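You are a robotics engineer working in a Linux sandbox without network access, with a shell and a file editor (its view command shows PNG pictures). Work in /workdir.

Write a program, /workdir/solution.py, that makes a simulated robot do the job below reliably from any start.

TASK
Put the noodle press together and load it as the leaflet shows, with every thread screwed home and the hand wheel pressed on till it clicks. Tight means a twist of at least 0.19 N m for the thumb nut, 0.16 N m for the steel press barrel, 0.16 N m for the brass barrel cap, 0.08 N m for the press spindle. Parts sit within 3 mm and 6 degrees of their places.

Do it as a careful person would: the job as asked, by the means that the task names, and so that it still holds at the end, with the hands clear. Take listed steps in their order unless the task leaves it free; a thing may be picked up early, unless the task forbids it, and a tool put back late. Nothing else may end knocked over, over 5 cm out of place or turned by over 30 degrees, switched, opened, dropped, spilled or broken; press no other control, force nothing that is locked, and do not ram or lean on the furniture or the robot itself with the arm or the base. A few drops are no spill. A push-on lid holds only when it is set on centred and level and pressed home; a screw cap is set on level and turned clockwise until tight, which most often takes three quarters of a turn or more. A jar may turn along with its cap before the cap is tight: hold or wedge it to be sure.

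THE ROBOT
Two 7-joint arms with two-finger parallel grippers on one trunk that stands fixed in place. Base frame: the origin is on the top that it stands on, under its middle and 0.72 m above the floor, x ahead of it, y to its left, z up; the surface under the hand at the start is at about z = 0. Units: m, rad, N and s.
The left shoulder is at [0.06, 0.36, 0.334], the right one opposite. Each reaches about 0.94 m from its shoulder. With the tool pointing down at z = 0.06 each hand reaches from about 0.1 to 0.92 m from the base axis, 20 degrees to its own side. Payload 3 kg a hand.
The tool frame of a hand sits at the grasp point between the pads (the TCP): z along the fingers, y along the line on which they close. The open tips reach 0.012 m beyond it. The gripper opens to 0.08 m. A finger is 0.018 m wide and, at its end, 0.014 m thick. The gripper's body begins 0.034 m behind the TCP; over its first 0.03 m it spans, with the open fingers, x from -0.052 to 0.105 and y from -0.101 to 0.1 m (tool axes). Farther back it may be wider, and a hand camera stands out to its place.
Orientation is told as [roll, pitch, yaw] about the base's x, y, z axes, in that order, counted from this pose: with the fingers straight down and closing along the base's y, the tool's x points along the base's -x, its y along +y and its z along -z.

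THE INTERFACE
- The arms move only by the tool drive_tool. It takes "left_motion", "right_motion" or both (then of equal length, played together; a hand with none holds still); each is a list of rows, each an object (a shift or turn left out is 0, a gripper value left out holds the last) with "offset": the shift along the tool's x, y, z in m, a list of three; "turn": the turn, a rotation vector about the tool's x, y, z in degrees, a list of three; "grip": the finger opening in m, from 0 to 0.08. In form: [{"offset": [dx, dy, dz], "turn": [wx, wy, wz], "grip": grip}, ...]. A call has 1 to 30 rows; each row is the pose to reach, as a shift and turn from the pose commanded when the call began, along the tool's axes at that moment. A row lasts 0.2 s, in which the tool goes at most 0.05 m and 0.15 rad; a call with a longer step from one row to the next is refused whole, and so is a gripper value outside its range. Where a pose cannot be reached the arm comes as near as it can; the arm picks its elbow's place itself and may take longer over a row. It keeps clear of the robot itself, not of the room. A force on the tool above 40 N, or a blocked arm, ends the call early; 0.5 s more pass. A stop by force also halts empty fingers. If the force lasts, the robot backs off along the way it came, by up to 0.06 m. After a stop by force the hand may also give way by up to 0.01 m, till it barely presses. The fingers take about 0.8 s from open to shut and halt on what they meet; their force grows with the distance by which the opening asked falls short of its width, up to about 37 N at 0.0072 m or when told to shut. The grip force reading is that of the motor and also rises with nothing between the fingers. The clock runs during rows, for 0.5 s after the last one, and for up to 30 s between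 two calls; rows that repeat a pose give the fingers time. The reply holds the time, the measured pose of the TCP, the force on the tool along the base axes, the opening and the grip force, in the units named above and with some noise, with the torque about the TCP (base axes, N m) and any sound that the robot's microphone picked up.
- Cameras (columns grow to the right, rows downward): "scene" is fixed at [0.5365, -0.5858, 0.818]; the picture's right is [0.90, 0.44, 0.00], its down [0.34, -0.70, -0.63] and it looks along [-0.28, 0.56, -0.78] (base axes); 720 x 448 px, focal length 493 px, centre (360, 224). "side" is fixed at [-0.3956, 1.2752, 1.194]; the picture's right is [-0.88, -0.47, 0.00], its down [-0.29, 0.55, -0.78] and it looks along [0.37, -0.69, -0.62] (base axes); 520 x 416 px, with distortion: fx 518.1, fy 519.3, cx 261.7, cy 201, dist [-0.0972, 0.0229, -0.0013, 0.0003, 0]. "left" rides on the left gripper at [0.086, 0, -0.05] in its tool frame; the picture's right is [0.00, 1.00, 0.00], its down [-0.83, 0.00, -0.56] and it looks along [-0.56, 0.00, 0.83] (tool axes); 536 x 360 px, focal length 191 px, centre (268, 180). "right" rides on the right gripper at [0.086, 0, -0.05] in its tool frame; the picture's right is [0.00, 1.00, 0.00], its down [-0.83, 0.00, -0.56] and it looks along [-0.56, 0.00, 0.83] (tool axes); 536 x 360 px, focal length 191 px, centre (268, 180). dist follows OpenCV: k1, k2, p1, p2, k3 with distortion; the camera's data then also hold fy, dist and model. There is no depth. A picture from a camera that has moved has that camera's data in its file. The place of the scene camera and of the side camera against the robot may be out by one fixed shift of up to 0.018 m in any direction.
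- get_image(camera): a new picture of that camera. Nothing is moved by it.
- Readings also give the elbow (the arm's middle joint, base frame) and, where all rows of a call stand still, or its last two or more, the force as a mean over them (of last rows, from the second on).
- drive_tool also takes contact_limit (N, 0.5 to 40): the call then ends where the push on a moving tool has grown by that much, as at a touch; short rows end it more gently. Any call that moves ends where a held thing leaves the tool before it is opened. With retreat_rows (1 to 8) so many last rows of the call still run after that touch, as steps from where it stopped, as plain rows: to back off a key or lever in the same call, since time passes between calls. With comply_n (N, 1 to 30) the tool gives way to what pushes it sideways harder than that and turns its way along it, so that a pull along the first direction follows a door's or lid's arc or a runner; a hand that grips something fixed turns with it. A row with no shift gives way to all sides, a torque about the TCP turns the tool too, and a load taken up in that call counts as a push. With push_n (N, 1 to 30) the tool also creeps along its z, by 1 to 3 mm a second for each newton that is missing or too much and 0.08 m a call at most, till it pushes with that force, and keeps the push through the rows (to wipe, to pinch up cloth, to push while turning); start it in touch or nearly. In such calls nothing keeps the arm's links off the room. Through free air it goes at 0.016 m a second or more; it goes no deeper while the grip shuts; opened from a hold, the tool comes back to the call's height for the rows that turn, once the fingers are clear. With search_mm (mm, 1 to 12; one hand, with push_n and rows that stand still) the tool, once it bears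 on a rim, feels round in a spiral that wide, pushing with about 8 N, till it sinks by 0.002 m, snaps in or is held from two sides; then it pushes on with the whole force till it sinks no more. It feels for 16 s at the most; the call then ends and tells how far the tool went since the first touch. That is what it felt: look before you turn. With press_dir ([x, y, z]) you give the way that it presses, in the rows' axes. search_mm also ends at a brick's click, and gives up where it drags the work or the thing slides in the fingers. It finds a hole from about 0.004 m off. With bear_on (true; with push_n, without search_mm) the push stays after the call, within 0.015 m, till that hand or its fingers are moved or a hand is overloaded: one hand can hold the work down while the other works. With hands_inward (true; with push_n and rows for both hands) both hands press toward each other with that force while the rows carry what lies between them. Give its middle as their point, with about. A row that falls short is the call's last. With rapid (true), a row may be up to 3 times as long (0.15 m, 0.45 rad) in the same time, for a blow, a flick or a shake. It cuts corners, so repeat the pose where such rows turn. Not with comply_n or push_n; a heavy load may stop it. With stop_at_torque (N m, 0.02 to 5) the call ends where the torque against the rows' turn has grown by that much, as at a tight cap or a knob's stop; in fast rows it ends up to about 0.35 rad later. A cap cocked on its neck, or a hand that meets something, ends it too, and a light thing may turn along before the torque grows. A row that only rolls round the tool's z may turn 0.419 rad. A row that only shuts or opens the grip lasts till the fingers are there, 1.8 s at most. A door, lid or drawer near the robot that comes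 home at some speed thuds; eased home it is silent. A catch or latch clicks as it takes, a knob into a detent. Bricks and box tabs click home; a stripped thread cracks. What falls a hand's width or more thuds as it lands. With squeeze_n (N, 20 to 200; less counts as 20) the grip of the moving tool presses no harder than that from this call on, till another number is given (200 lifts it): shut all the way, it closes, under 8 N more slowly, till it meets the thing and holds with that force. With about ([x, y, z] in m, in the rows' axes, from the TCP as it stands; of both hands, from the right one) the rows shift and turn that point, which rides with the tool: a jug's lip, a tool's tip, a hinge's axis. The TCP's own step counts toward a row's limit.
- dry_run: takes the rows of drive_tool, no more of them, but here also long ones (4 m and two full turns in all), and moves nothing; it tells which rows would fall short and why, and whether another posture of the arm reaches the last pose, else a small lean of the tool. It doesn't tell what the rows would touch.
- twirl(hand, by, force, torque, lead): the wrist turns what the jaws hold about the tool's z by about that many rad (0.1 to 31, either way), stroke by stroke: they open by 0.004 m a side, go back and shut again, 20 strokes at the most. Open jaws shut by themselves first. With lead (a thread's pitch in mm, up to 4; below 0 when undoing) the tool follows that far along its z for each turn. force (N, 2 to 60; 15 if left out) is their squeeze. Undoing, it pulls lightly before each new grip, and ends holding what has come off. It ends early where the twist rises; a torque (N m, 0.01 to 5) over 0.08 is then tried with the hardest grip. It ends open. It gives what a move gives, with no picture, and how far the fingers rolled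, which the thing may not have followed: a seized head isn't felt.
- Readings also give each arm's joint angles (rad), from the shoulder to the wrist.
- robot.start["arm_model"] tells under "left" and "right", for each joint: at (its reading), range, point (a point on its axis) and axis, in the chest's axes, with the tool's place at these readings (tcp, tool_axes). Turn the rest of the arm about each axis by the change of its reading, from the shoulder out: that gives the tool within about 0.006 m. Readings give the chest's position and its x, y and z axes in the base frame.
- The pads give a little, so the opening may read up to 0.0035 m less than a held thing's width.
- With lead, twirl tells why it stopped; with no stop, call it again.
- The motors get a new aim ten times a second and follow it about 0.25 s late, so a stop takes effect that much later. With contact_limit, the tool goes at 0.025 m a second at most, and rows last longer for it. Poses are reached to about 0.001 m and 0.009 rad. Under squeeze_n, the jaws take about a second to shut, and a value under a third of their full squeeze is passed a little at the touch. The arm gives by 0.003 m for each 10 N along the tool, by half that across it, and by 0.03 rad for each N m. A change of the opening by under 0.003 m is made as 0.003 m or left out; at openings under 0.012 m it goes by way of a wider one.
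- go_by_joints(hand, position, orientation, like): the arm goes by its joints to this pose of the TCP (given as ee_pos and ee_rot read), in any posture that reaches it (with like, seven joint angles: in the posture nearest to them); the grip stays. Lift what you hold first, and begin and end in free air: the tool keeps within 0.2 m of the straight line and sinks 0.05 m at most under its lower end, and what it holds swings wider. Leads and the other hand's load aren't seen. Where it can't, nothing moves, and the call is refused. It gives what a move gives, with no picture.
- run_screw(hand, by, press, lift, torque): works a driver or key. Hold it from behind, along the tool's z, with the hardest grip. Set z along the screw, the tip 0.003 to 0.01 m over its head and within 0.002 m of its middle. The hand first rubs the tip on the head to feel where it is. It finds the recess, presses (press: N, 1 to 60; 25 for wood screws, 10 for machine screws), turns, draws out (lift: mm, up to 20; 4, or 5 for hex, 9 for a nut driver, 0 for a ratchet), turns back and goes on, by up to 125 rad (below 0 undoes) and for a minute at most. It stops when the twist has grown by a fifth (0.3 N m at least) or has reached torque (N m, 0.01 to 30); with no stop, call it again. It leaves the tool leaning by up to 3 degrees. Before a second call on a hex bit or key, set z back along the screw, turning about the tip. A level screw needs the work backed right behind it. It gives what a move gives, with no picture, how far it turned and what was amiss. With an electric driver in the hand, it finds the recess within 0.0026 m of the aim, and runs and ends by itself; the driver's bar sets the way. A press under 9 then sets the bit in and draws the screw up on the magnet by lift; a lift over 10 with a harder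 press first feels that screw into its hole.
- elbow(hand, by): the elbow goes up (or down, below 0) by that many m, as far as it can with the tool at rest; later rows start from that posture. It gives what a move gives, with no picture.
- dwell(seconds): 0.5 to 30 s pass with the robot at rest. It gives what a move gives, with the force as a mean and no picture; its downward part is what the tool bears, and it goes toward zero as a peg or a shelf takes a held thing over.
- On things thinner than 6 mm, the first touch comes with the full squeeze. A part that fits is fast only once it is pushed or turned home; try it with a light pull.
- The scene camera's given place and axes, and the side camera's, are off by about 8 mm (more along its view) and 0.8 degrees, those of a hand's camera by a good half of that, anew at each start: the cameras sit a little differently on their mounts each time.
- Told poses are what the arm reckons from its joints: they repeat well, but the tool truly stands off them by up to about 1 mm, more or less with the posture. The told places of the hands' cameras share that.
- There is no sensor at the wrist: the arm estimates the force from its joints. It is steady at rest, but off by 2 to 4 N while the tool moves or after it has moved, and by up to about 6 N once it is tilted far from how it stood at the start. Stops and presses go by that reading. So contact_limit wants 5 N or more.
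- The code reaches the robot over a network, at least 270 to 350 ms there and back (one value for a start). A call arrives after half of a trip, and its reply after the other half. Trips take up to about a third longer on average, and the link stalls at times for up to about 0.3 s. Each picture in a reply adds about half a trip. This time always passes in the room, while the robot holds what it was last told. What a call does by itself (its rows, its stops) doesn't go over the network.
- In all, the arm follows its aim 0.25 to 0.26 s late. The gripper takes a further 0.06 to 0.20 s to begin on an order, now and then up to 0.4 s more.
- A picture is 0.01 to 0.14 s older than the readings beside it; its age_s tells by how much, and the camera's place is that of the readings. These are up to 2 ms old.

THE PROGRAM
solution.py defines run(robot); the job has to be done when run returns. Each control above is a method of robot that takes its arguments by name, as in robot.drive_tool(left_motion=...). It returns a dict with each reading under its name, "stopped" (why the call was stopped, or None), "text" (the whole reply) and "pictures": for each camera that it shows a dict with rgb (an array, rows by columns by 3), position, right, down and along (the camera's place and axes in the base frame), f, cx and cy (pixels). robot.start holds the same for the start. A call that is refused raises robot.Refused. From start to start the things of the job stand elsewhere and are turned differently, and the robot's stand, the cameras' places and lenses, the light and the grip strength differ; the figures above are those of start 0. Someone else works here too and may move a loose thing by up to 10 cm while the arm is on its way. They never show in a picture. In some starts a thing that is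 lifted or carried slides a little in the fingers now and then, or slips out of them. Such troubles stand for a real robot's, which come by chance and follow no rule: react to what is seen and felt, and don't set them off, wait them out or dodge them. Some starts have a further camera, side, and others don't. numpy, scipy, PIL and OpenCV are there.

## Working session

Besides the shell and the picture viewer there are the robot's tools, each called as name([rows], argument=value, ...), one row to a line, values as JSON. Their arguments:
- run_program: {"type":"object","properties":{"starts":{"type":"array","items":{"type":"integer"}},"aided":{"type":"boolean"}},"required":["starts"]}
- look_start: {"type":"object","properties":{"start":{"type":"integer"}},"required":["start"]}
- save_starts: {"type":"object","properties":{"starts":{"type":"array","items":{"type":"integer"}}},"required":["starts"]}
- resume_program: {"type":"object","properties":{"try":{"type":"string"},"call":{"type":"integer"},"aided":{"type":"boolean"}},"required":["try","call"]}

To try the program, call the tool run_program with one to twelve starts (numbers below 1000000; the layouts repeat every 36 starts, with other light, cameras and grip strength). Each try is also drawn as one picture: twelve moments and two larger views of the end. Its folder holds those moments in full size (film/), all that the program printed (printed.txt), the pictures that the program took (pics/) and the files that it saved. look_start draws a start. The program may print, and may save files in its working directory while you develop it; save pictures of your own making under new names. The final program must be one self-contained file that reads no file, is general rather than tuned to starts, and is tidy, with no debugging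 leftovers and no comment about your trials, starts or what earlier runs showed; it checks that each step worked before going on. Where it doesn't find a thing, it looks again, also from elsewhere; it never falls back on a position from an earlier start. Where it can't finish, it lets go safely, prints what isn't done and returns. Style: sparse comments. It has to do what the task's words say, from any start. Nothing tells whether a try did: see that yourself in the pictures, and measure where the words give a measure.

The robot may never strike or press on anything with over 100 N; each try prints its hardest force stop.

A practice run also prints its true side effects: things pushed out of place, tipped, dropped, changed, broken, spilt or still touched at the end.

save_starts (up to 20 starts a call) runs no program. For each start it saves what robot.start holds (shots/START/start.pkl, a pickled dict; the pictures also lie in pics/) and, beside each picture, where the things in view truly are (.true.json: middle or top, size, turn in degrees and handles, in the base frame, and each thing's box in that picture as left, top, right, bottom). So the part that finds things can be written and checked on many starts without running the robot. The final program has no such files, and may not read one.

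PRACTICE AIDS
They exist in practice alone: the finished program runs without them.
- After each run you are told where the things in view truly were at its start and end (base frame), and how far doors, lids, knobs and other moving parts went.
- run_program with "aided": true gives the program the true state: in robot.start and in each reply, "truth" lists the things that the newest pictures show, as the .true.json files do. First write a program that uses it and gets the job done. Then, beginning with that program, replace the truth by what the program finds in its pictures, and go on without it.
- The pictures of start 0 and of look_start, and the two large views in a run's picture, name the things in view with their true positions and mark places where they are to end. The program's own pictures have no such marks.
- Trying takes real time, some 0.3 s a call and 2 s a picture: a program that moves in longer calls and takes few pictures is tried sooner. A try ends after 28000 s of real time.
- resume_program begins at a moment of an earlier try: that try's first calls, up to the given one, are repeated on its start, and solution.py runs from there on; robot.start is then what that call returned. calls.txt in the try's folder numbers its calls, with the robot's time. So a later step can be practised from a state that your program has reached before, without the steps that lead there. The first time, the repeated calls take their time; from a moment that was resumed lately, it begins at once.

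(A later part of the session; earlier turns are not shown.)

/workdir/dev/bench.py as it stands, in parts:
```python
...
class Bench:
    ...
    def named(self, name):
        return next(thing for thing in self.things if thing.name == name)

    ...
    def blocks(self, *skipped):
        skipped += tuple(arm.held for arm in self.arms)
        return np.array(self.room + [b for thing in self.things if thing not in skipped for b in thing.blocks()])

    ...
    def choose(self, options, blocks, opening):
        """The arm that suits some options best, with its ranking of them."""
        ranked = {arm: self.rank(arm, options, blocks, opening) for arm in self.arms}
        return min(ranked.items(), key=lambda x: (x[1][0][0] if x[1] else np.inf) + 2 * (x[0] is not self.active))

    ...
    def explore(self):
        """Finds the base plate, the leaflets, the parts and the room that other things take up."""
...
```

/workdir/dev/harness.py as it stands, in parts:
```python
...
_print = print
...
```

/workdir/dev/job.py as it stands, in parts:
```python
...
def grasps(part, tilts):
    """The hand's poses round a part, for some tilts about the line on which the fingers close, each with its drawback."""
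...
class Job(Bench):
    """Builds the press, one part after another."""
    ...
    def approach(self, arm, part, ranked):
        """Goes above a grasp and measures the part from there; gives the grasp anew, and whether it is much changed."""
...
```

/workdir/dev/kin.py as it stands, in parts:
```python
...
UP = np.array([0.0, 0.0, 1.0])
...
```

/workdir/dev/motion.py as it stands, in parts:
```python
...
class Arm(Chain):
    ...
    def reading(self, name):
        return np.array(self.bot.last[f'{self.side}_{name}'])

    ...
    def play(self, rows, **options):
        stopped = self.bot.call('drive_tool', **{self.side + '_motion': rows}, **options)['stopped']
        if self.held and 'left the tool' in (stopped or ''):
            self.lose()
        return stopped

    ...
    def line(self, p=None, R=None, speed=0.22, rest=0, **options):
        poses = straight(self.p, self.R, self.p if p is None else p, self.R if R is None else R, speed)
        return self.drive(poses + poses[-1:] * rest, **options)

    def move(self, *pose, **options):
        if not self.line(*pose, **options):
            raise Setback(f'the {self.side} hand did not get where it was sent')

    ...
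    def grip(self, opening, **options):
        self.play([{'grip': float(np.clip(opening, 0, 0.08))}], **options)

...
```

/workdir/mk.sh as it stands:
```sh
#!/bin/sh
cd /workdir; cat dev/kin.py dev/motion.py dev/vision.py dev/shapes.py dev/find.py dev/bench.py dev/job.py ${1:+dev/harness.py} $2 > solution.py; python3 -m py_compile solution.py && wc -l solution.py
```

```bash
cd /workdir && sed -n 250,470p dev/job.py; cat dev/harness.py; cat tmp/lb.sh
```

```text
        """Brings the held part to its goal, or else to a free place on the table, and lets go of it there."""
        part, spec = arm.held, PARTS[arm.held.name]
        ranked = self.placings(arm, part, arm.hold, self.goal) if self.goal else []
        for tilt in (0, *LIES.get(part.name, ()))[part.name == 'spindle':]:
            for _, goal in self.spots(part, tilt) if not ranked else ():
                if not ranked:
                    self.goal, ranked = goal, self.placings(arm, part, arm.hold, goal)
        goal, self.goal = self.goal, None
        p, R = self.go(arm, ranked)[1]
        wanted = Thing(part.name, p - 0.003 * UP + R @ arm.hold[0], R @ arm.hold[1])
        views = self.sight(arm, int(raised(goal) and part.name not in WALLS))
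        self.feel(arm, views[0])
        if raised(goal):
            part.p = part.p + UP
            self.refit(self.named(spec.support), views, 0.003)
            seat = self.seat(part, spec.stop)
            wanted.moved(np.r_[seat.p - goal.p, wrap(seat.yaw - goal.yaw) * UP])
        R = wanted.R @ arm.hold[1].T
        p = wanted.p - R @ arm.hold[0]
        if raised(goal) and part.name != 'dish':
            self.insert(arm, p, R)
        else:
            arm.move(p + 0.008 * UP, R, speed=0.06, rest=1)
            arm.line(p - 0.001 * UP, R, speed=0.01, contact_limit=6, rest=1)
        if part.name == 'wheel' and raised(goal):
            self.press(arm)
        part.p, part.R = goal.p, goal.R if goal.lying or goal.tilt > 2 else turn(2, wanted.yaw)
        arm.carry(None)
        arm.grip(arm.opening + PLAY)
        self.inspect(arm, part)

    def insert(self, arm, p, R):
        """Lowers the held part into its seat, trying beside the aim where it catches on the rim."""
        spec = PARTS[arm.held.name]
        depth, along = spec.entry - spec.stop, unit(np.cross(R[:, 1], UP))
        rings = [(0, 0)] + [(r, a) for r, angles in ((1, (0, 6, 3, 9)), (1.9, (0, 6, 2, 8, 4, 10)), (2.9, (0, 6))) for a in angles]
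        for radius, angle in rings:
            aim = p + radius / 1000 * turn(2, angle * np.pi / 6) @ along
            arm.move(aim + (depth + 0.003) * UP, R, speed=0.06, rest=1)
            arm.line(aim - 0.001 * UP * (arm.held.name not in SOFT), R, speed=0.01, contact_limit=6, rest=1)
            if arm.p[2] - p[2] < min(0.55 * depth, 0.003):
                return
            arm.line(np.r_[arm.p[:2], p[2] + depth + 0.003], R, speed=0.04)
        arm.line(arm.p + 0.03 * UP)
        raise Setback('it would not go in')

    def press(self, arm):
        """Pushes the held wheel down, harder each time, until it clicks."""
        for force in (14, 22, 30):
            self.fast = 'snap' in self.sounds or 'click' in self.sounds
            if not self.fast:
                arm.play([{}] * 10, push_n=force)
        self.fast = 'snap' in self.sounds or 'click' in self.sounds

    def inspect(self, arm, part):
        """Draws the hand back and measures where the part has come to rest."""
        seated, part.sure = raised(part), False
        arm.line(arm.p - 0.03 * arm.R[:, 2], speed=0.08)
        arm.line(arm.p + (0.06 if part.name == 'dough' else 0.025) * UP, grip=0.03 if part.name == 'dish' else 0.08)
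        views = self.sight(arm)
        part.sure = (self.gauge(part, views) if seated else self.refit(part, views, 0.02 if part.lying else 0.008)) > 0.5

    def gauge(self, part, views):
        """Measures how deep a part sits in its seat; gives its likeness there."""
        spec = PARTS[part.name]
        self.refit(self.named(spec.support), views, 0)
        part.p, part.R = self.seat(part, spec.home).p, turn(2, part.yaw)
        heights = np.arange(-0.002, spec.entry - spec.home + 0.003, 0.0005)[:, None] * UP
        part.p = part.p + heights[agreement(part, views, self.around(part), heights).argmax()]
        return self.refit(part, views, 0, True)

    def fasten(self, part):
        """Takes a part that sits on its thread or peg from above, and screws or presses it down."""
        spec, above = PARTS[part.name], self.offset(part)[1]
        part.R = turn(2, part.yaw)
        options = [[(p + 0.055 * UP, R), (p + 0.001 * UP, R)] for p, R, _ in grasps(part, (0,))]
        arm, ranked = self.choose(options, self.blocks(part), spec.width + PLAY)
        p, R = part.at([0, 0, spec.grip + 0.001]), arm.R
        if arm is not self.active or R[2, 2] > -0.998 or np.linalg.norm((arm.p - p)[:2]) > 0.01:
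            p, R, _ = self.approach(arm, part, ranked)
        R = down(np.arctan2(-R[1, 0], -R[0, 0]))
        arm.move(p + 0.025 * UP, R, grip=spec.width + PLAY, rest=3)
        arm.line(p, R, speed=0.02, contact_limit=9, rest=1)
        if part.name == 'wheel':
            arm.grip(0)
            self.press(arm)
            arm.grip(spec.width + PLAY)
            self.fast = self.fast or above < 0.0008
        else:
            turns = float(np.clip(above / spec.pitch * 2000 * np.pi + 6, 6, 31))
            reply = self.call('twirl', hand=arm.side, by=turns, force=15, torque=spec.twist, lead=spec.pitch)
            stopped = 'torque asked for' in (reply['stopped'] or '')
            # A thread that is tight from the first stroke on gives no rise in the twist.
            self.fast = self.tight and (stopped or above < 0.0015)
            self.tight = stopped or self.fast
        self.inspect(arm, part)

    def seek(self, part, views, low, high, least):
        """The poses, best first, at which some views show a part: on the table, the base plate or the rack."""
        known, base = [x for x in self.things if x is not part], self.named('base')
        chart, tilts = Chart(views, low, high), (0, *LIES.get(part.name, ()))
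        found = chart.find(part.name, known, tilts, 3, base.p, 0, least)
        if (base.p[:2] > np.array(low[:2]) - 0.05).all() and (base.p[:2] < np.array(high[:2]) + 0.05).all():
            plate = Chart(views, base.p - 0.1, base.p + 0.1).find(part.name, known, tilts, 2, base.p, 0.01, least)
            found += [x for x in plate if (abs((x.middle - base.p) @ base.R)[:2] < base.shape[0].high[:2]).all()]
        if part.name == 'leg':
            fixed = [x for x in known if x.name not in ('leg', 'rack') or x in self.done]
            for rack in chart.find('rack', fixed, near=base.p):
                self.things = [x for x in self.things if x.name != 'rack'] + [rack]
                found += [leg for leg in racked(rack, views) if leg.score > 0.5]
        return sorted(found, key=lambda x: -x.score)

    def hunt(self, part):
        """Looks for a part at its seat and round the place where it was last known, and then over the whole table."""
        spec, last, seen = PARTS[part.name], part.middle, []
        seat = self.seat(part, spec.home) if any(x.name == spec.support for x in self.things) else None
        self.things = [x for x in self.things if x is not part]
        if seat and np.linalg.norm((last - seat.p)[:2]) < 0.07:
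            views, guess = self.peer(seat.middle + (spec.entry - spec.home) * UP), Thing(part.name, seat.p, seat.R)
            guess.score = self.gauge(guess, views) if views else 0
            heights = {max(spec.entry - spec.home + z, 0) for z in (-1, -0.008, 0, 0.008)}
            seen = [guess] if guess.score > 0.75 else perched(seat, heights, views, self.around(seat))
        for wide in (False, True):
            if not seen or seen[0].score < 0.6:
                views = self.survey() if wide else self.overlook(last)
                guesses = self.seek(part, views, *(TABLE if wide else (last - 0.22, last + 0.22)), 0.35) if views else []
                for guess in guesses[:3]:
                    if not seen or seen[0].score < 0.6:
                        self.things.append(guess)
                        try:
                            views = self.peer(guess.middle)
                        finally:
                            self.things.remove(guess)
                        seen += self.seek(part, views, guess.middle - 0.12, guess.middle + 0.12, 0.5) if views else [guess]
                        if views and max([x.score for x in seen], default=0) < 0.6:
                            seen += perched(guess, (0.002, 0.01), views, self.around(guess))
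                        seen.sort(key=lambda x: -x.score)
        if not seen or seen[0].score < 0.5:
            raise Setback('it is nowhere to be seen')
        part.p, part.R, part.sure = seen[0].p, seen[0].R, True
        # Where the rack has been moved, the leg that was found may be the one that was known elsewhere.
        for twin in [x for x in self.things if x.name == part.name and x not in self.done and x.covers(part)]:
            twin.p, twin.sure = last * [1, 1, 0], False
        self.things.append(part)

    def prepare(self):
        """Gets to know the table and the cameras, and moves loose parts off the base plate."""
        for _ in range(PATIENCE):
            try:
                if not self.things:
                    self.explore()
                for arm in self.arms[::-1]:
                    self.tune(arm)
                plate = self.named('base').blocks()
                for part in [x for x in self.things if x.name in PARTS]:
                    for _ in range(4):
                        if self.active.held:
                            self.deliver(self.active)
                        elif not part.sure:
                            self.hunt(part)
                        elif clearance(plate, part.cloud(), 0) < 0.003:
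                            self.take(part, aside=True)
                return
            except Setback as setback:
                print(setback)

    def build(self, name, side):
        """Works at one part until it is home; tells whether it is."""
        spec, self.side, self.sounds = PARTS[name], side, ''
        self.tight, self.fast, setbacks = False, not spec.pitch and name != 'wheel', 0
        loose = [x for x in self.things if x.name == name and x not in self.done]
        part = min(loose, key=lambda x: self.offset(x)[0] + (not x.sure), default=Thing(name, self.named('base').p))
        part.sure = part.sure and bool(loose)
        for arm in self.arms:
            arm.failures = 0
        for _ in range(40):
            try:
                aside, above = self.offset(part)
                if self.active.held:
                    self.deliver(self.active)
                elif not part.sure:
                    self.hunt(part)
                elif aside < 0.0025 and part.tilt < 0.09 and -0.004 < above < 0.0025 and self.fast:
                    self.done.append(part)
                    return True
                elif aside < 0.0025 and part.tilt < 0.12 and -0.003 < above < spec.stop - spec.home + 0.002 \
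                        and (spec.pitch or name == 'wheel'):
                    self.fasten(part)
                else:
                    self.take(part)
            except Setback as setback:
                print(f'{spec.title}: {setback}')
                setbacks += 1
                if setbacks > PATIENCE:
                    break
        return False

    def finish(self):
        """Sets down whatever is still held and takes both hands away."""
        for arm in sorted(self.arms, key=lambda arm: arm is not self.active):
            for _ in range(3):
                try:
                    if arm.held:
                        self.goal = None
                        self.deliver(arm)
                    self.park(arm)
                except Setback as setback:
                    print(setback)


def run(robot):
    job, steps = Job(robot), list(STEPS)
    job.prepare()
    while job.things and steps and job.build(*steps[0]):
        steps.pop(0)
    job.finish()
    print('not done: ' + ', '.join(PARTS[name].title for name, _ in steps) if steps else 'the press is built and loaded')


# ---- dev harness (not part of the final program)
import pickle as _pk, sys as _sys, time as _tm, traceback as _tb
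np.set_printoptions(precision=1, suppress=True, linewidth=220)
_LOG = open('log.txt', 'w')
_S = dict(n=0, truth={}, job=None, part=None, states=[])
_NAMES = {'leg': 'press leg', 'dish': 'green catch dish', 'bridge': 'blue press bridge', 'die': 'pierced brass die', 'ring': 'red seal ring',
          'dough': 'rice dough plug', 'piston': 'wooden piston', 'nut': 'thumb nut', 'barrel': 'steel press barrel', 'cap': 'brass barrel cap',
          'spindle': 'press spindle', 'wheel': 'black hand wheel', 'rack': 'leg rack'}


def _log(*a):
    j = _S['job']
    _LOG.write('%4d %6.1f ' % (_S['n'], j.last['t'] if j else 0) + ' '.join(str(x) for x in a) + '\n'); _LOG.flush()


def _desc(t):
    s = '%s p%s yaw %.1f tilt %.1f' % (t.name, t.p * 1000, np.degrees(t.yaw), np.degrees(np.arccos(np.clip(t.axis[2], -1, 1))))
    c = [x for x in _S.get('seen', []) if x['name'] == _NAMES.get(t.name)]
    if c:
        x = min(c, key=lambda x: np.linalg.norm(np.array(x['centre']) - t.middle))
        s += ' TRUE c%s foot %.0f yaw %s tilt %s' % (np.array(x['centre']) * 1000, x['foot_top_z'][0] * 1000, x['yaw'], x.get('tilt'))
    return s


class _Spy:
    def __init__(s, r): s.r, s.start, s.Refused = r, r.start, r.Refused

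    def __getattr__(s, name):
        def f(**k):
            _S['n'] += 1
            try:
                out = getattr(s.r, name)(**k)
            except s.Refused as e:
                _log(name, 'REFUSED', e); raise
            if out.get('truth'): _S['seen'] = out['truth']['things'] if isinstance(out['truth'], dict) else out['truth']
            if name == 'get_image':
                _S['pic'] = _S.get('pic', -1) + 1
            elif name == 'dry_run':
                if 'every row is in reach' not in out['text']: _log('  dry', out['text'][:260].replace('\n', ' '))
            else:
                h = k.get('hand') or ('left' if 'left_motion' in k else 'right')
                who = [x.name for x in _tb.extract_stack()[:-1] if x.name not in ('call', 'play', 'drive', 'line', 'move', '<genexpr>', '_newline', 'f')][-1]
                extra = ' '.join(x for x in out['text'].split('\n') if x.startswith(('heard', 'stopped', 'note')) or 'short' in x or 'rolled' in x)
                _log('  ', who, h[0], np.array(out[h + '_ee_pos']) * 1000, np.round(np.degrees(out[h + '_ee_rot'])), 'F', np.array(out[h + '_wrist_force']), 'open %.1f %.0fN' % (out[h + '_opening'] * 1000, out[h + '_gripper_force']),
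                     'q', np.array(out[h + '_joint angles']) if who == 'travel' else '', {a: b for a, b in k.items() if 'motion' not in a and a != 'hand'} or '', extra[:300] or out['stopped'] or '')
            return out
        return f


def _wrap(cls, name, before=None, after=None):
    old = getattr(cls, name)

    def new(self, *a, **k):
        if before: before(self, *a, **k)
        r = old(self, *a, **k)
        if after: after(self, r, *a, **k)
        return r
    setattr(cls, name, new)


def _state(j, tag, views=()):
    _S['states'].append(dict(tag=tag, n=_S['n'], things=[(t.name, t.p.copy(), t.R.copy()) for t in j.things], seen=_S.get('seen'),
                             views=[(v.n, v.side, v.open) for v in views], room=j.room if tag == 'explore' else None,
                             arms={a.side: dict(error=a.lens.error.copy(), grey=a.lens.grey, mount=a.mount, shift=a.shift, skew=a.skew, hold=a.hold, held=a.held and a.held.name) for a in j.arms}))
    if len(_S['states']) % 5 == 0: _pk.dump(_S['states'], open('states.pkl', 'wb'))


def _tag(j, v, arm):
    v.n, v.side, v.open = _S['pic'], arm.side, arm.opening


_wrap(Bench, 'look', after=_tag)
_wrap(Bench, 'explore', after=lambda j, r: (_state(j, 'explore'), [_log('found', _desc(t), '%.2f' % getattr(t, 'score', 0)) for t in j.things], _log('lens', [a.lens.error * 1000 for a in j.arms])))
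_wrap(Bench, 'tune', after=lambda j, r, arm: _log('tuned', arm.side, arm.lens.error * 1000, _desc(j.named('base'))))
_wrap(Bench, 'refit', before=lambda j, t, views, *a, **k: _state(j, 'refit ' + t.name, views), after=lambda j, r, t, views, *a, **k: _log('refit %.2f' % r, _desc(t), 'views', [v.n for v in views]))
_wrap(Job, 'hunt', before=lambda j, t: _log('HUNT', _desc(t)), after=lambda j, r, t: _log('hunted', _desc(t)))
_wrap(Job, 'feel', before=lambda j, arm, view: (_state(j, 'feel', [view]), _S.update(h=arm.hold)),
      after=lambda j, r, arm, view: _log('feel %.2f' % r, 'moved', (arm.hold[0] - _S['h'][0]) * 1000, Rotation.from_matrix(arm.hold[1] @ _S['h'][1].T).as_rotvec(degrees=True), _desc(arm.held), 'view', view.n))
_wrap(Job, 'take', before=lambda j, t, **k: _log('TAKE', _desc(t), k), after=lambda j, r, t, **k: _log('took with', j.active.side, 'goal', _desc(j.goal)[:70], 'hold', j.active.hold[0] * 1000) if j.active.held else _log('take: replan'))
_wrap(Job, 'deliver', before=lambda j, arm: _log('DELIVER', arm.side))
_wrap(Job, 'seek', before=lambda j, t, views, *a: _state(j, 'seek ' + t.name, [v for v in views if hasattr(v, 'n')]), after=lambda j, r, t, views, *a: _log('seek', [(_desc(x)[:60], '%.2f' % x.score) for x in r]))
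_wrap(Job, 'fasten', before=lambda j, t: _log('FASTEN', _desc(t), np.array(j.offset(t)) * 1000))
_wrap(Job, 'build', before=lambda j, *a: _log('=== BUILD', a, 'cpu %.0f' % _tm.process_time()))
_line = Arm.line


def _newline(a, p=None, R=None, *x, **k):
    r = _line(a, p, R, *x, **k)
    if p is not None: _LOG.write('                 miss %s %.1f mrad\n' % ((a.p - p) * 1000, 0 if R is None else angle_between(a.R, R) * 1000))
    return r


Arm.line = _newline
_drive = Arm.drive


def _newdrive(a, poses, *x, **k):
    r = _drive(a, poses, *x, **k)
    if not r and not a.bot.last['stopped']:
        i = min(range(len(poses)), key=lambda i: np.linalg.norm(poses[i][0] - a.p) + 0.1 * angle_between(poses[i][1], a.R))
        _log('drive fell short: nearest row', i, 'of', len(poses), (a.p - poses[i][0]) * 1000, '%.0f mrad' % (1000 * angle_between(poses[i][1], a.R)), a.bot.last['text'][:200].replace('\n', ' '))
    return r


Arm.drive = _newdrive
_print = print


def print(*a):
    _log('!!!', *a)
    if _S.get('said') != a: _print('%d' % _S['n'], *[str(x)[:110] for x in a])
    _S['said'] = a


_init = Bench.__init__


def _newinit(self, robot):
    _init(self, robot); _S['job'] = self


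Bench.__init__ = _newinit
_run = run


def run(robot):
    try:
        _run(_Spy(robot))
    except Exception:
        _log(_tb.format_exc()); _print(_tb.format_exc()[-600:])
    _pk.dump(_S['states'], open('states.pkl', 'wb'))
    import resource
    _print('t %.0f cpu %.0f rss %d' % (_S['job'].last['t'], _tm.process_time(), resource.getrusage(0).ru_maxrss / 1000))
#!/bin/sh
# brief log: RUN FROM TO width
awk -v a=$2 -v b=$3 '$1+0>=a && $1+0<=b' runs/$1/log.txt | grep -v "^ *miss\|  travel\|  sight\|  roll\|  grip\|  inspect" | sed 's/stopped in row [0-9]* ([a-z]* hand): the force on the tool changed.*/CONTACT/; s/{.contact_limit.: [0-9]*}//; s/ q  */ /; s/views .*//' | cut -c1-${4:-170}
```

```bash
cd /workdir && for r in runs/024_* runs/025_*; do [ -d $r ] || continue; echo "== $r"; awk '/BUILD \(.dough/{f=1} /BUILD \(.piston/{f=0} f' $r/log.txt | grep -E "  grip|!!!|left the tool" | sed 's/\[[^]]*\] \[[^]]*\] F/F/' | cut -c1-150 | head -14; done
```

```text
== runs/024_start0
 706 1558.0    grip l F [0.3 0.6 0.1] open 44.9 0N q   
 709 1563.7 !!! dough: the fingers met something on their way down
 718 1575.6    grip l F [-0.1  1.3  0.9] open 44.9 0N q   
 721 1580.9    grip l F [-0.1  1.3  0.3] open 35.1 0N q   
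 722 1582.1    grip l F [0.4 1.8 1.5] open 32.2 1N q   
 726 1588.0 !!! dough: the left arm was held up on its way
 728 1591.2 !!! dough: the left arm was held up on its way
 730 1594.4 !!! dough: the left arm was held up on its way
 738 1605.9    grip l F [0.  0.3 1.6] open 43.2 0N q   
 755 1627.8    grip l F [ 0.  -0.5  1.1] open 44.9 0N q   
 758 1632.7    grip l F [0.7 0.1 2.3] open 35.1 0N q   
 759 1633.9    grip l F [0.8 0.2 2.3] open 32.2 1N q   
 774 1655.0    grip l F [-1.1  0.3  7.6] open 42.9 0N q   
 793 1679.1 !!! dough: no hand can take it where it lies
== runs/024_start1
 577 1350.8    grip l F [-0.2  1.7  1.4] open 45.1 0N q   
 580 1355.7    grip l F [-0.4  2.2  2.1] open 35.0 0N q   
 581 1356.9    grip l F [-0.4  2.1  2.1] open 32.2 1N q   
 590 1369.6    grip l F [1.6 2.2 1.6] open 43.2 0N q   
 607 1390.2    grip l F [0.  2.1 2. ] open 45.1 0N q   
 610 1395.2    grip l F [0.8 1.3 1.7] open 35.0 0N q   
 611 1396.5    grip l F [0.9 1.2 1.7] open 32.2 1N q   
 625 1416.1    grip l F [-0.1  1.1  1. ] open 43.2 0N q   
 678 1500.1 !!! dough: no hand can take it where it lies
 678 1500.1 !!! dough: no hand can take it where it lies
 678 1500.1 !!! dough: no hand can take it where it lies
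 678 1500.1 !!! dough: no hand can take it where it lies
 678 1500.1 !!! dough: no hand can take it where it lies
 678 1500.1 !!! dough: no hand can take it where it lies
== runs/024_start21
 779 1661.1    grip l F [ 0.5 -0.3 -0.3] open 45.0 0N q   
 782 1666.1    grip l F [ 0.3 -0.3  0.2] open 35.0 0N q   
 783 1667.3    grip l F [ 0.3 -0.4  0.3] open 32.3 2N q   
 796 1686.3    grip l F [ 1.5 -1.4 -0.1] open 43.3 0N q   
 812 1706.9 !!! dough: no hand can take it where it lies
 812 1706.9 !!! dough: no hand can take it where it lies
 812 1706.9 !!! dough: no hand can take it where it lies
 812 1706.9 !!! dough: no hand can take it where it lies
 812 1706.9 !!! dough: no hand can take it where it lies
 812 1706.9 !!! dough: no hand can take it where it lies
 812 1706.9 !!! dough: no hand can take it where it lies
 812 1706.9 !!! dough: no hand can take it where it lies
 812 1706.9 !!! dough: no hand can take it where it lies
 815 1742.5 !!! not done: dough, piston, barrel cap, spindle, hand wheel
== runs/024_start26
 581 1368.6    grip l F [-1.  -0.2  1. ] open 45.0 0N q   
 584 1373.7    grip l F [ 0.6 -0.7  1.2] open 35.1 0N q   
 585 1375.5    grip l F [ 0.6 -0.7  1.2] open 32.4 0N q   
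 587 1379.3 !!! dough: it is not in the fingers
 625 1442.9    grip l F [-0.2 -0.2  0.7] open 45.0 0N q   
 628 1448.1    grip l F [0.8 1.4 1.5] open 35.1 0N q   
 629 1449.3    grip l F [0.7 1.5 1.3] open 31.8 0N q   
 638 1464.0    grip l F [-0.2 -0.6  1. ] open 42.9 0N q   
 655 1485.7    grip l F [1.6 1.  0.1] open 45.0 0N q   
 658 1490.9    grip l F [-0.6 -1.2  1. ] open 35.1 0N q   
 659 1492.2    grip l F [-0.6 -0.9  0.9] open 30.6 2N q   
 671 1509.1 !!! dough: it is not in the fingers
 695 1550.2    grip r F [ 1.1 -0.5 -1.4] open 45.0 0N q   
 698 1555.5    grip r F [-0.4 -0.9  0.3] open 35.1 0N q   
== runs/024_start30
== runs/024_start4
 686 1499.6    grip l F [ 0.   1.1 -1.2] open 44.8 0N q   
 689 1504.7    grip l F [-0.3 -0.4  1.6] open 34.7 0N q   
 690 1505.9    grip l F [-0.3 -0.5  1.7] open 32.2 1N q   
 705 1527.2    grip l F [-1.2 -0.7  2.1] open 43.0 0N q   
 724 1552.2 !!! dough: no hand can take it where it lies
 724 1552.2 !!! dough: no hand can take it where it lies
 724 1552.2 !!! dough: no hand can take it where it lies
 724 1552.2 !!! dough: no hand can take it where it lies
 724 1552.2 !!! dough: no hand can take it where it lies
 724 1552.2 !!! dough: no hand can take it where it lies
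 724 1552.2 !!! dough: no hand can take it where it lies
 724 1552.2 !!! dough: no hand can take it where it lies
 724 1552.2 !!! dough: no hand can take it where it lies
 727 1590.4 !!! not done: dough, piston, barrel cap, spindle, hand wheel
== runs/025_start13
 789 1700.5    grip l F [2.1 2.  0.4] open 45.1 0N q   
 792 1705.6    grip l F [0.3 2.5 1.7] open 35.0 0N q   
 793 1706.9    grip l F [0.2 2.4 1.4] open 29.1 25N q   
 794 1708.2    _newdrive l F [1.7 3.8 0.6] open 31.3 1N q   stopped in row 1 (left hand): the held thing left the tool; the commanded pose is now the 
 794 1709.2 !!! dough: it is not in the fingers
 835 1781.0    grip l F [0.3 2.5 1.5] open 45.1 0N q   
 838 1786.2    grip l F [0.  2.6 2. ] open 35.0 0N q   
 839 1787.5    grip l F [0.  2.5 2.3] open 26.9 18N q   
 840 1788.8    grip l F [-0.1  2.9  1.9] open 44.9 0N q   
 841 1791.3 !!! dough: the fingers did not close on it
 852 1803.6    grip l F [1.5 2.3 2.1] open 44.9 0N q   
 855 1808.8    grip l F [0.5 1.7 2.6] open 34.8 0N q   
 856 1810.1    grip l F [0.5 1.7 2.3] open 29.1 6N q   
 858 1813.3 !!! dough: it is not in the fingers
== runs/025_start18
 615 1477.3    grip l F [-1.  -1.5  0.9] open 45.0 0N q   
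 618 1482.5    grip l F [-1.4 -1.8  0.5] open 34.9 0N q   
 619 1483.8    grip l F [-1.4 -1.7  0.4] open 30.7 3N q   stopped in row 1 (left hand): the held thing left the tool; the commanded pose is now the me
 634 1506.7    grip l F [-0.3 -1.2  0.3] open 41.7 0N q   
== runs/025_start2
 603 1397.0    grip r F [-0.8 -0.2 -1.4] open 44.7 0N q   
 606 1402.0    grip r F [-0.7 -1.2  0.7] open 34.9 0N q   
 607 1403.3    grip r F [-0.4 -1.3  0.8] open 25.2 17N q   stopped in row 1 (right hand): the held thing left the tool; the commanded pose is now the 
 608 1404.7    grip r F [-0.6 -1.2  0.8] open 45.1 0N q   
 609 1407.1 !!! dough: the fingers did not close on it
 618 1417.3    grip r F [-0.2 -0.3 -0.5] open 44.9 0N q   
 621 1422.3    grip r F [-1.2 -0.4  0.5] open 35.1 0N q   
 622 1423.6    grip r F [-1.1 -0.3  0.1] open 29.4 3N q   
 624 1426.5 !!! dough: it is not in the fingers
 661 1487.6    grip r F [-0.5 -0.6 -0.4] open 44.5 0N q   
 664 1492.6    grip r F [-1.4  0.  -0.2] open 34.7 0N q   
 665 1494.0    grip r F [-1.4  0.  -0.3] open 30.9 1N q   
 680 1518.1    grip r F [-1.2 -0.8  0.2] open 42.0 0N q   
 688 1529.6 !!! dough: no hand can take it where it lies
== runs/025_start27
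 611 1394.4    grip l F [0.9 1.  2.2] open 44.8 0N q   
 614 1399.4    grip l F [-0.9  1.1  2.7] open 35.0 0N q   
 615 1400.6    grip l F [0.  1.4 3.2] open 27.7 4N q   stopped in row 1 (left hand): the held thing left the tool; the commanded pose is now the measu
 616 1402.0    grip l F [-0.1  1.5  3.2] open 44.8 0N q   
 617 1404.5 !!! dough: the fingers did not close on it
 626 1416.8    grip l F [-0.6  2.3 -0.2] open 44.8 0N q   
 629 1422.0    grip l F [ 0.2 -0.1  3.1] open 35.0 0N q   
 630 1423.2    grip l F [ 0.3 -0.1  3.4] open 31.2 1N q   
 639 1441.5    grip l F [ 0.8 -1.3  1.3] open 42.2 0N q   
 656 1462.8    grip l F [ 0.7  0.6 -0.4] open 44.8 0N q   
 659 1467.9    grip l F [1.1 1.2 1. ] open 35.0 0N q   
 660 1469.1    grip l F [1.2 1.3 1.1] open 29.3 2N q   
 672 1484.9 !!! dough: it is not in the fingers
== runs/025_start3
 677 1498.8 !!! dough: it was not where it had been
 714 1560.7    grip l F [0.8 1.5 0.4] open 44.9 0N q   
 717 1565.8    grip l F [1.1 1.  0.2] open 34.8 0N q   
 718 1567.1    grip l F [1.3 1.1 0.5] open 30.2 3N q   stopped in row 1 (left hand): the held thing left the tool; the commanded pose is now the measu
 733 1589.7    grip l F [-0.2  2.5  1.2] open 41.3 0N q   
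== runs/025_start34
 658 1543.1 !!! dough: the left arm was held up on its way
 698 1543.1 !!! dough: the left arm found no way
 738 1543.1 !!! dough: the left arm found no way
 752 1600.9    grip r F [-0.5  0.2 -0.8] open 45.1 0N q   
 755 1605.8    grip r F [ 0.7 -0.6  2.5] open 35.0 0N q   
 756 1607.0    grip r F [ 0.7 -0.6  2.5] open 30.0 8N q   
 757 1608.2    _newdrive r F [ 0.7 -0.7  2.5] open 31.9 0N q   stopped in row 1 (right hand): the held thing left the tool; the commanded pose is now 
 757 1608.9 !!! dough: it is not in the fingers
 781 1657.3 !!! dough: the left arm was held up on its way
 927 1766.4    grip r F [-1.6 -1.7  1.3] open 45.1 0N q   
 930 1771.8    grip r F [-0.5 -1.5  1. ] open 35.0 0N q   
 931 1773.0    grip r F [-0.5 -1.5  1.3] open 30.5 8N q   
 932 1774.3    _newdrive r F [-1.2 -1.   1.5] open 31.1 0N q   stopped in row 1 (right hand): the held thing left the tool; the commanded pose is now 
 932 1775.0 !!! dough: it is not in the fingers
== runs/025_start6
== runs/025_start8
 599 1350.2    grip l F [-1.2 -1.7  0.5] open 44.9 0N q   
 602 1355.2    grip l F [-1.  -2.2  2.5] open 34.8 0N q   
 603 1356.4    grip l F [-1.  -2.3  2.5] open 29.6 5N q   stopped in row 1 (left hand): the held thing left the tool; the commanded pose is now the me
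 614 1371.2 !!! dough: it is not in the fingers
```

```bash
cd /workdir && grep -n '!!!' runs/025_start6/log.txt | cut -c1-150; tmp/lb.sh 025_start6 255 300 200
```

```text
307: 278  466.7 !!! bridge: the fingers did not close on it
317: 286  476.9 !!! bridge: it was not where it had been
666: 549 1220.2 !!! die: it is not in the fingers
832: 687 1422.2 !!! barrel: it is not in the fingers
861: 723 1490.8 !!! barrel: the right arm was held up on its way
864: 725 1494.3 !!! barrel: the right arm was held up on its way
867: 727 1497.5 !!! barrel: the right arm was held up on its way
870: 729 1500.6 !!! barrel: the right arm was held up on its way
873: 731 1503.6 !!! barrel: the right arm was held up on its way
876: 733 1506.6 !!! barrel: the right arm was held up on its way
879: 735 1510.6 !!! barrel: the right arm was held up on its way
882: 737 1513.8 !!! barrel: the right arm was held up on its way
884: 739 1517.5 !!! not done: barrel, dough, piston, barrel cap, spindle, hand wheel
 255  431.9    _newdrive r [264.5  67.4  95.3] [ 0.  0. 90.] F [-1.6  0.  -1.6] open 25.0 0N 
 256  433.2    _newdrive r [264.9  67.8 120.5] [ 0. -0. 90.] F [-1.6 -1.4 -3.2] open 80.0 0N 
 257  434.7    _newdrive r [264.9  67.8 120.5] [ 0. -0. 90.] F [-1.6 -1.3 -3.3] open 80.0 0N 
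 262  441.5    _newdrive r [265.   67.8 120.6] [ 0.  0. 90.] F [-1.4  0.9 -0.3] open 80.0 0N 
 262  442.6 refit 1.09 base p[265.1   1.5   0.1] yaw 89.9 tilt 0.0 
 262  442.6 refit 1.01 leg p[263.8  69.4  11.8] yaw 90.4 tilt 0.7 TRUE c[265.  68.  53.] foot 10 yaw -90.0 tilt 0 
 262  442.6 === BUILD ('bridge', 0) cpu 70
 262  442.6 TAKE bridge p[385.5  -0.9   0. ] yaw 89.9 tilt 0.0 TRUE c[385.   0.  10.] foot 0 yaw -90.0 tilt 0 {}
 264  442.6    _newdrive r [265.4  67.7 145.7] [ 0. -0. 90.] F [-0.3  0.4 -1.3] open 80.0 0N 
 265  444.8    _newdrive r [385.3  -1.3 123.2] [-0.  0. 45.] F [-2.8  0.9  0.4] open 80.0 0N 
 266  447.4    _newdrive r [386.8  -1.2  73.6] [-0.  0. 45.] F [ 0.1 -1.6  1.5] open 80.0 0N 
 267  448.7    _newdrive r [386.4  -1.8  73.7] [-0.  0. 45.] F [ 0.4 -1.4  1. ] open 80.0 0N 
 272  455.3    _newdrive r [386.5  -1.5  74. ] [-1. -0. 45.] F [ 0.  -0.8  0.2] open 80.0 0N 
 272  456.4 refit 0.64 bridge p[385.1   0.8   0.7] yaw 90.0 tilt 0.0 TRUE c[382.  70.  10.] foot 0 yaw -90.0 tilt 0 
 272  456.4 refit 0.64 bridge p[385.1   0.8   0.7] yaw 90.0 tilt 0.0 TRUE c[382.  70.  10.] foot 0 yaw -90.0 tilt 0 
 274  458.5    _newdrive r [385.2   0.7  47.7] [ 0.  0. 45.] F [-1.2 -0.6  1. ] open 62.0 0N 
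 275  459.6    _newdrive r [385.2  -0.2  24.7] [ 0.  0. 45.] F [-1.1 -2.   1.1] open 62.0 0N 
 278  465.4    _newdrive r [385.6  -0.8  74.3] [ 0.  0. 45.] F [-0.5  0.  -0.8] open 61.6 0N 
 278  466.7 !!! bridge: the fingers did not close on it
 278  466.7 TAKE bridge p[385.1   0.8   0.7] yaw 90.0 tilt 0.0 TRUE c[382.  70.  10.] foot 0 yaw -90.0 tilt 0 {}
 280  466.7    _newdrive r [385.2   0.4  73.7] [-0.  0. 45.] F [-0.9 -0.5 -0.4] open 79.6 0N 
 281  469.2    _newdrive r [385.3   0.4  73.7] [-0.  0. 45.] F [-0.9 -0.5 -0.5] open 79.6 0N 
 286  475.8    _newdrive r [385.2   0.3  73.8] [-0.  0. 45.] F [-0.2  0.2  0.1] open 79.6 0N 
 286  476.9 refit 0.07 bridge p[380.9   5.6   0.8] yaw 93.4 tilt 0.0 TRUE c[382.  70.  10.] foot 0 yaw -90.0 tilt 0 
 286  476.9 refit 0.08 bridge p[382.4   9.7   1.1] yaw 89.5 tilt 0.0 TRUE c[382.  70.  10.] foot 0 yaw -90.0 tilt 0 
 286  476.9 !!! bridge: it was not where it had been
 286  476.9 HUNT bridge p[385.1   0.8   0.7] yaw 90.0 tilt 0.0 TRUE c[382.  70.  10.] foot 0 yaw -90.0 tilt 0
 288  476.9    _newdrive r [359.7 -14.3 239.6] [ 0.  0. 29.] F [-1.3  1.1  1.5] open 79.6 0N 
 289  480.0    _newdrive r [359.7 -14.  239.6] [-0.  0. 29.] F [-1.2  1.   1.6] open 79.6 0N 
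 292  481.3    _newdrive r [371.3 -26.6 270. ] [ 0.  0. 61.] F [-2.   1.3 -1.4] open 79.6 0N 
 293  484.4    _newdrive r [371.3 -26.6 269.9] [ 0.  0. 61.] F [-2.1  1.3 -1.4] open 79.6 0N 
 296  485.7    _newdrive r [411.9 -14.1 270.1] [  0.  -0. 151.] F [-1.6 -1.  -1.3] open 79.6 0N 
 297  490.5    _newdrive r [411.8 -14.2 270. ] [  0.  -0. 151.] F [-1.5 -0.9 -1.3] open 79.6 0N 
 300  491.8    _newdrive r [432.7  87.3 239.8] [   0.   -0. -119.] F [-0.8 -0.4  0.4] open 79.6 0N 
```

```bash
cd /workdir && cat > dev/x10.py <<'EOF'


def _exp(robot):
    job = Job(robot)
    job.explore()
    part = job.named('dough')
    options = [[(p + 0.05 * UP, R), (p, R)] for p, R, _ in grasps(part, (0,))]
    arm, ranked = job.choose(options, job.blocks(part), 0.045)
    p, R, _ = job.approach(arm, part, ranked)
    arm.grip(0.045)
    arm.move(p + 0.025 * UP, R)
    arm.line(p, R, speed=0.02, contact_limit=9, rest=1)
    def rd():
        return '%.1f/%.1f%s' % (arm.opening * 1000, arm.reading('gripper_force'), '!' if job.last['stopped'] else '')
    for ask in (0.0326, 0.0323, 0.032, 0.0317, 0.0314, 0.0311, 0.0308):
        for pre in (0.003, 0.0031, 0.006, 0.012):
            out = []
            for k in range(2):
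                arm.grip(0.05)
                arm.grip(ask + pre)
                s = rd()
                arm.grip(ask)
                s += ' > ' + rd()
                arm.play([{}])
                s += ' ' + rd()
                out.append(s)
            _print('ask %.1f pre %.1f' % (ask * 1000, pre * 1000), ' | '.join(out))
    arm.grip(0.05)
    arm.line(p + 0.06 * UP)


_run = _exp
EOF
./mk.sh dev dev/x10.py
```

```text
1758 solution.py
```

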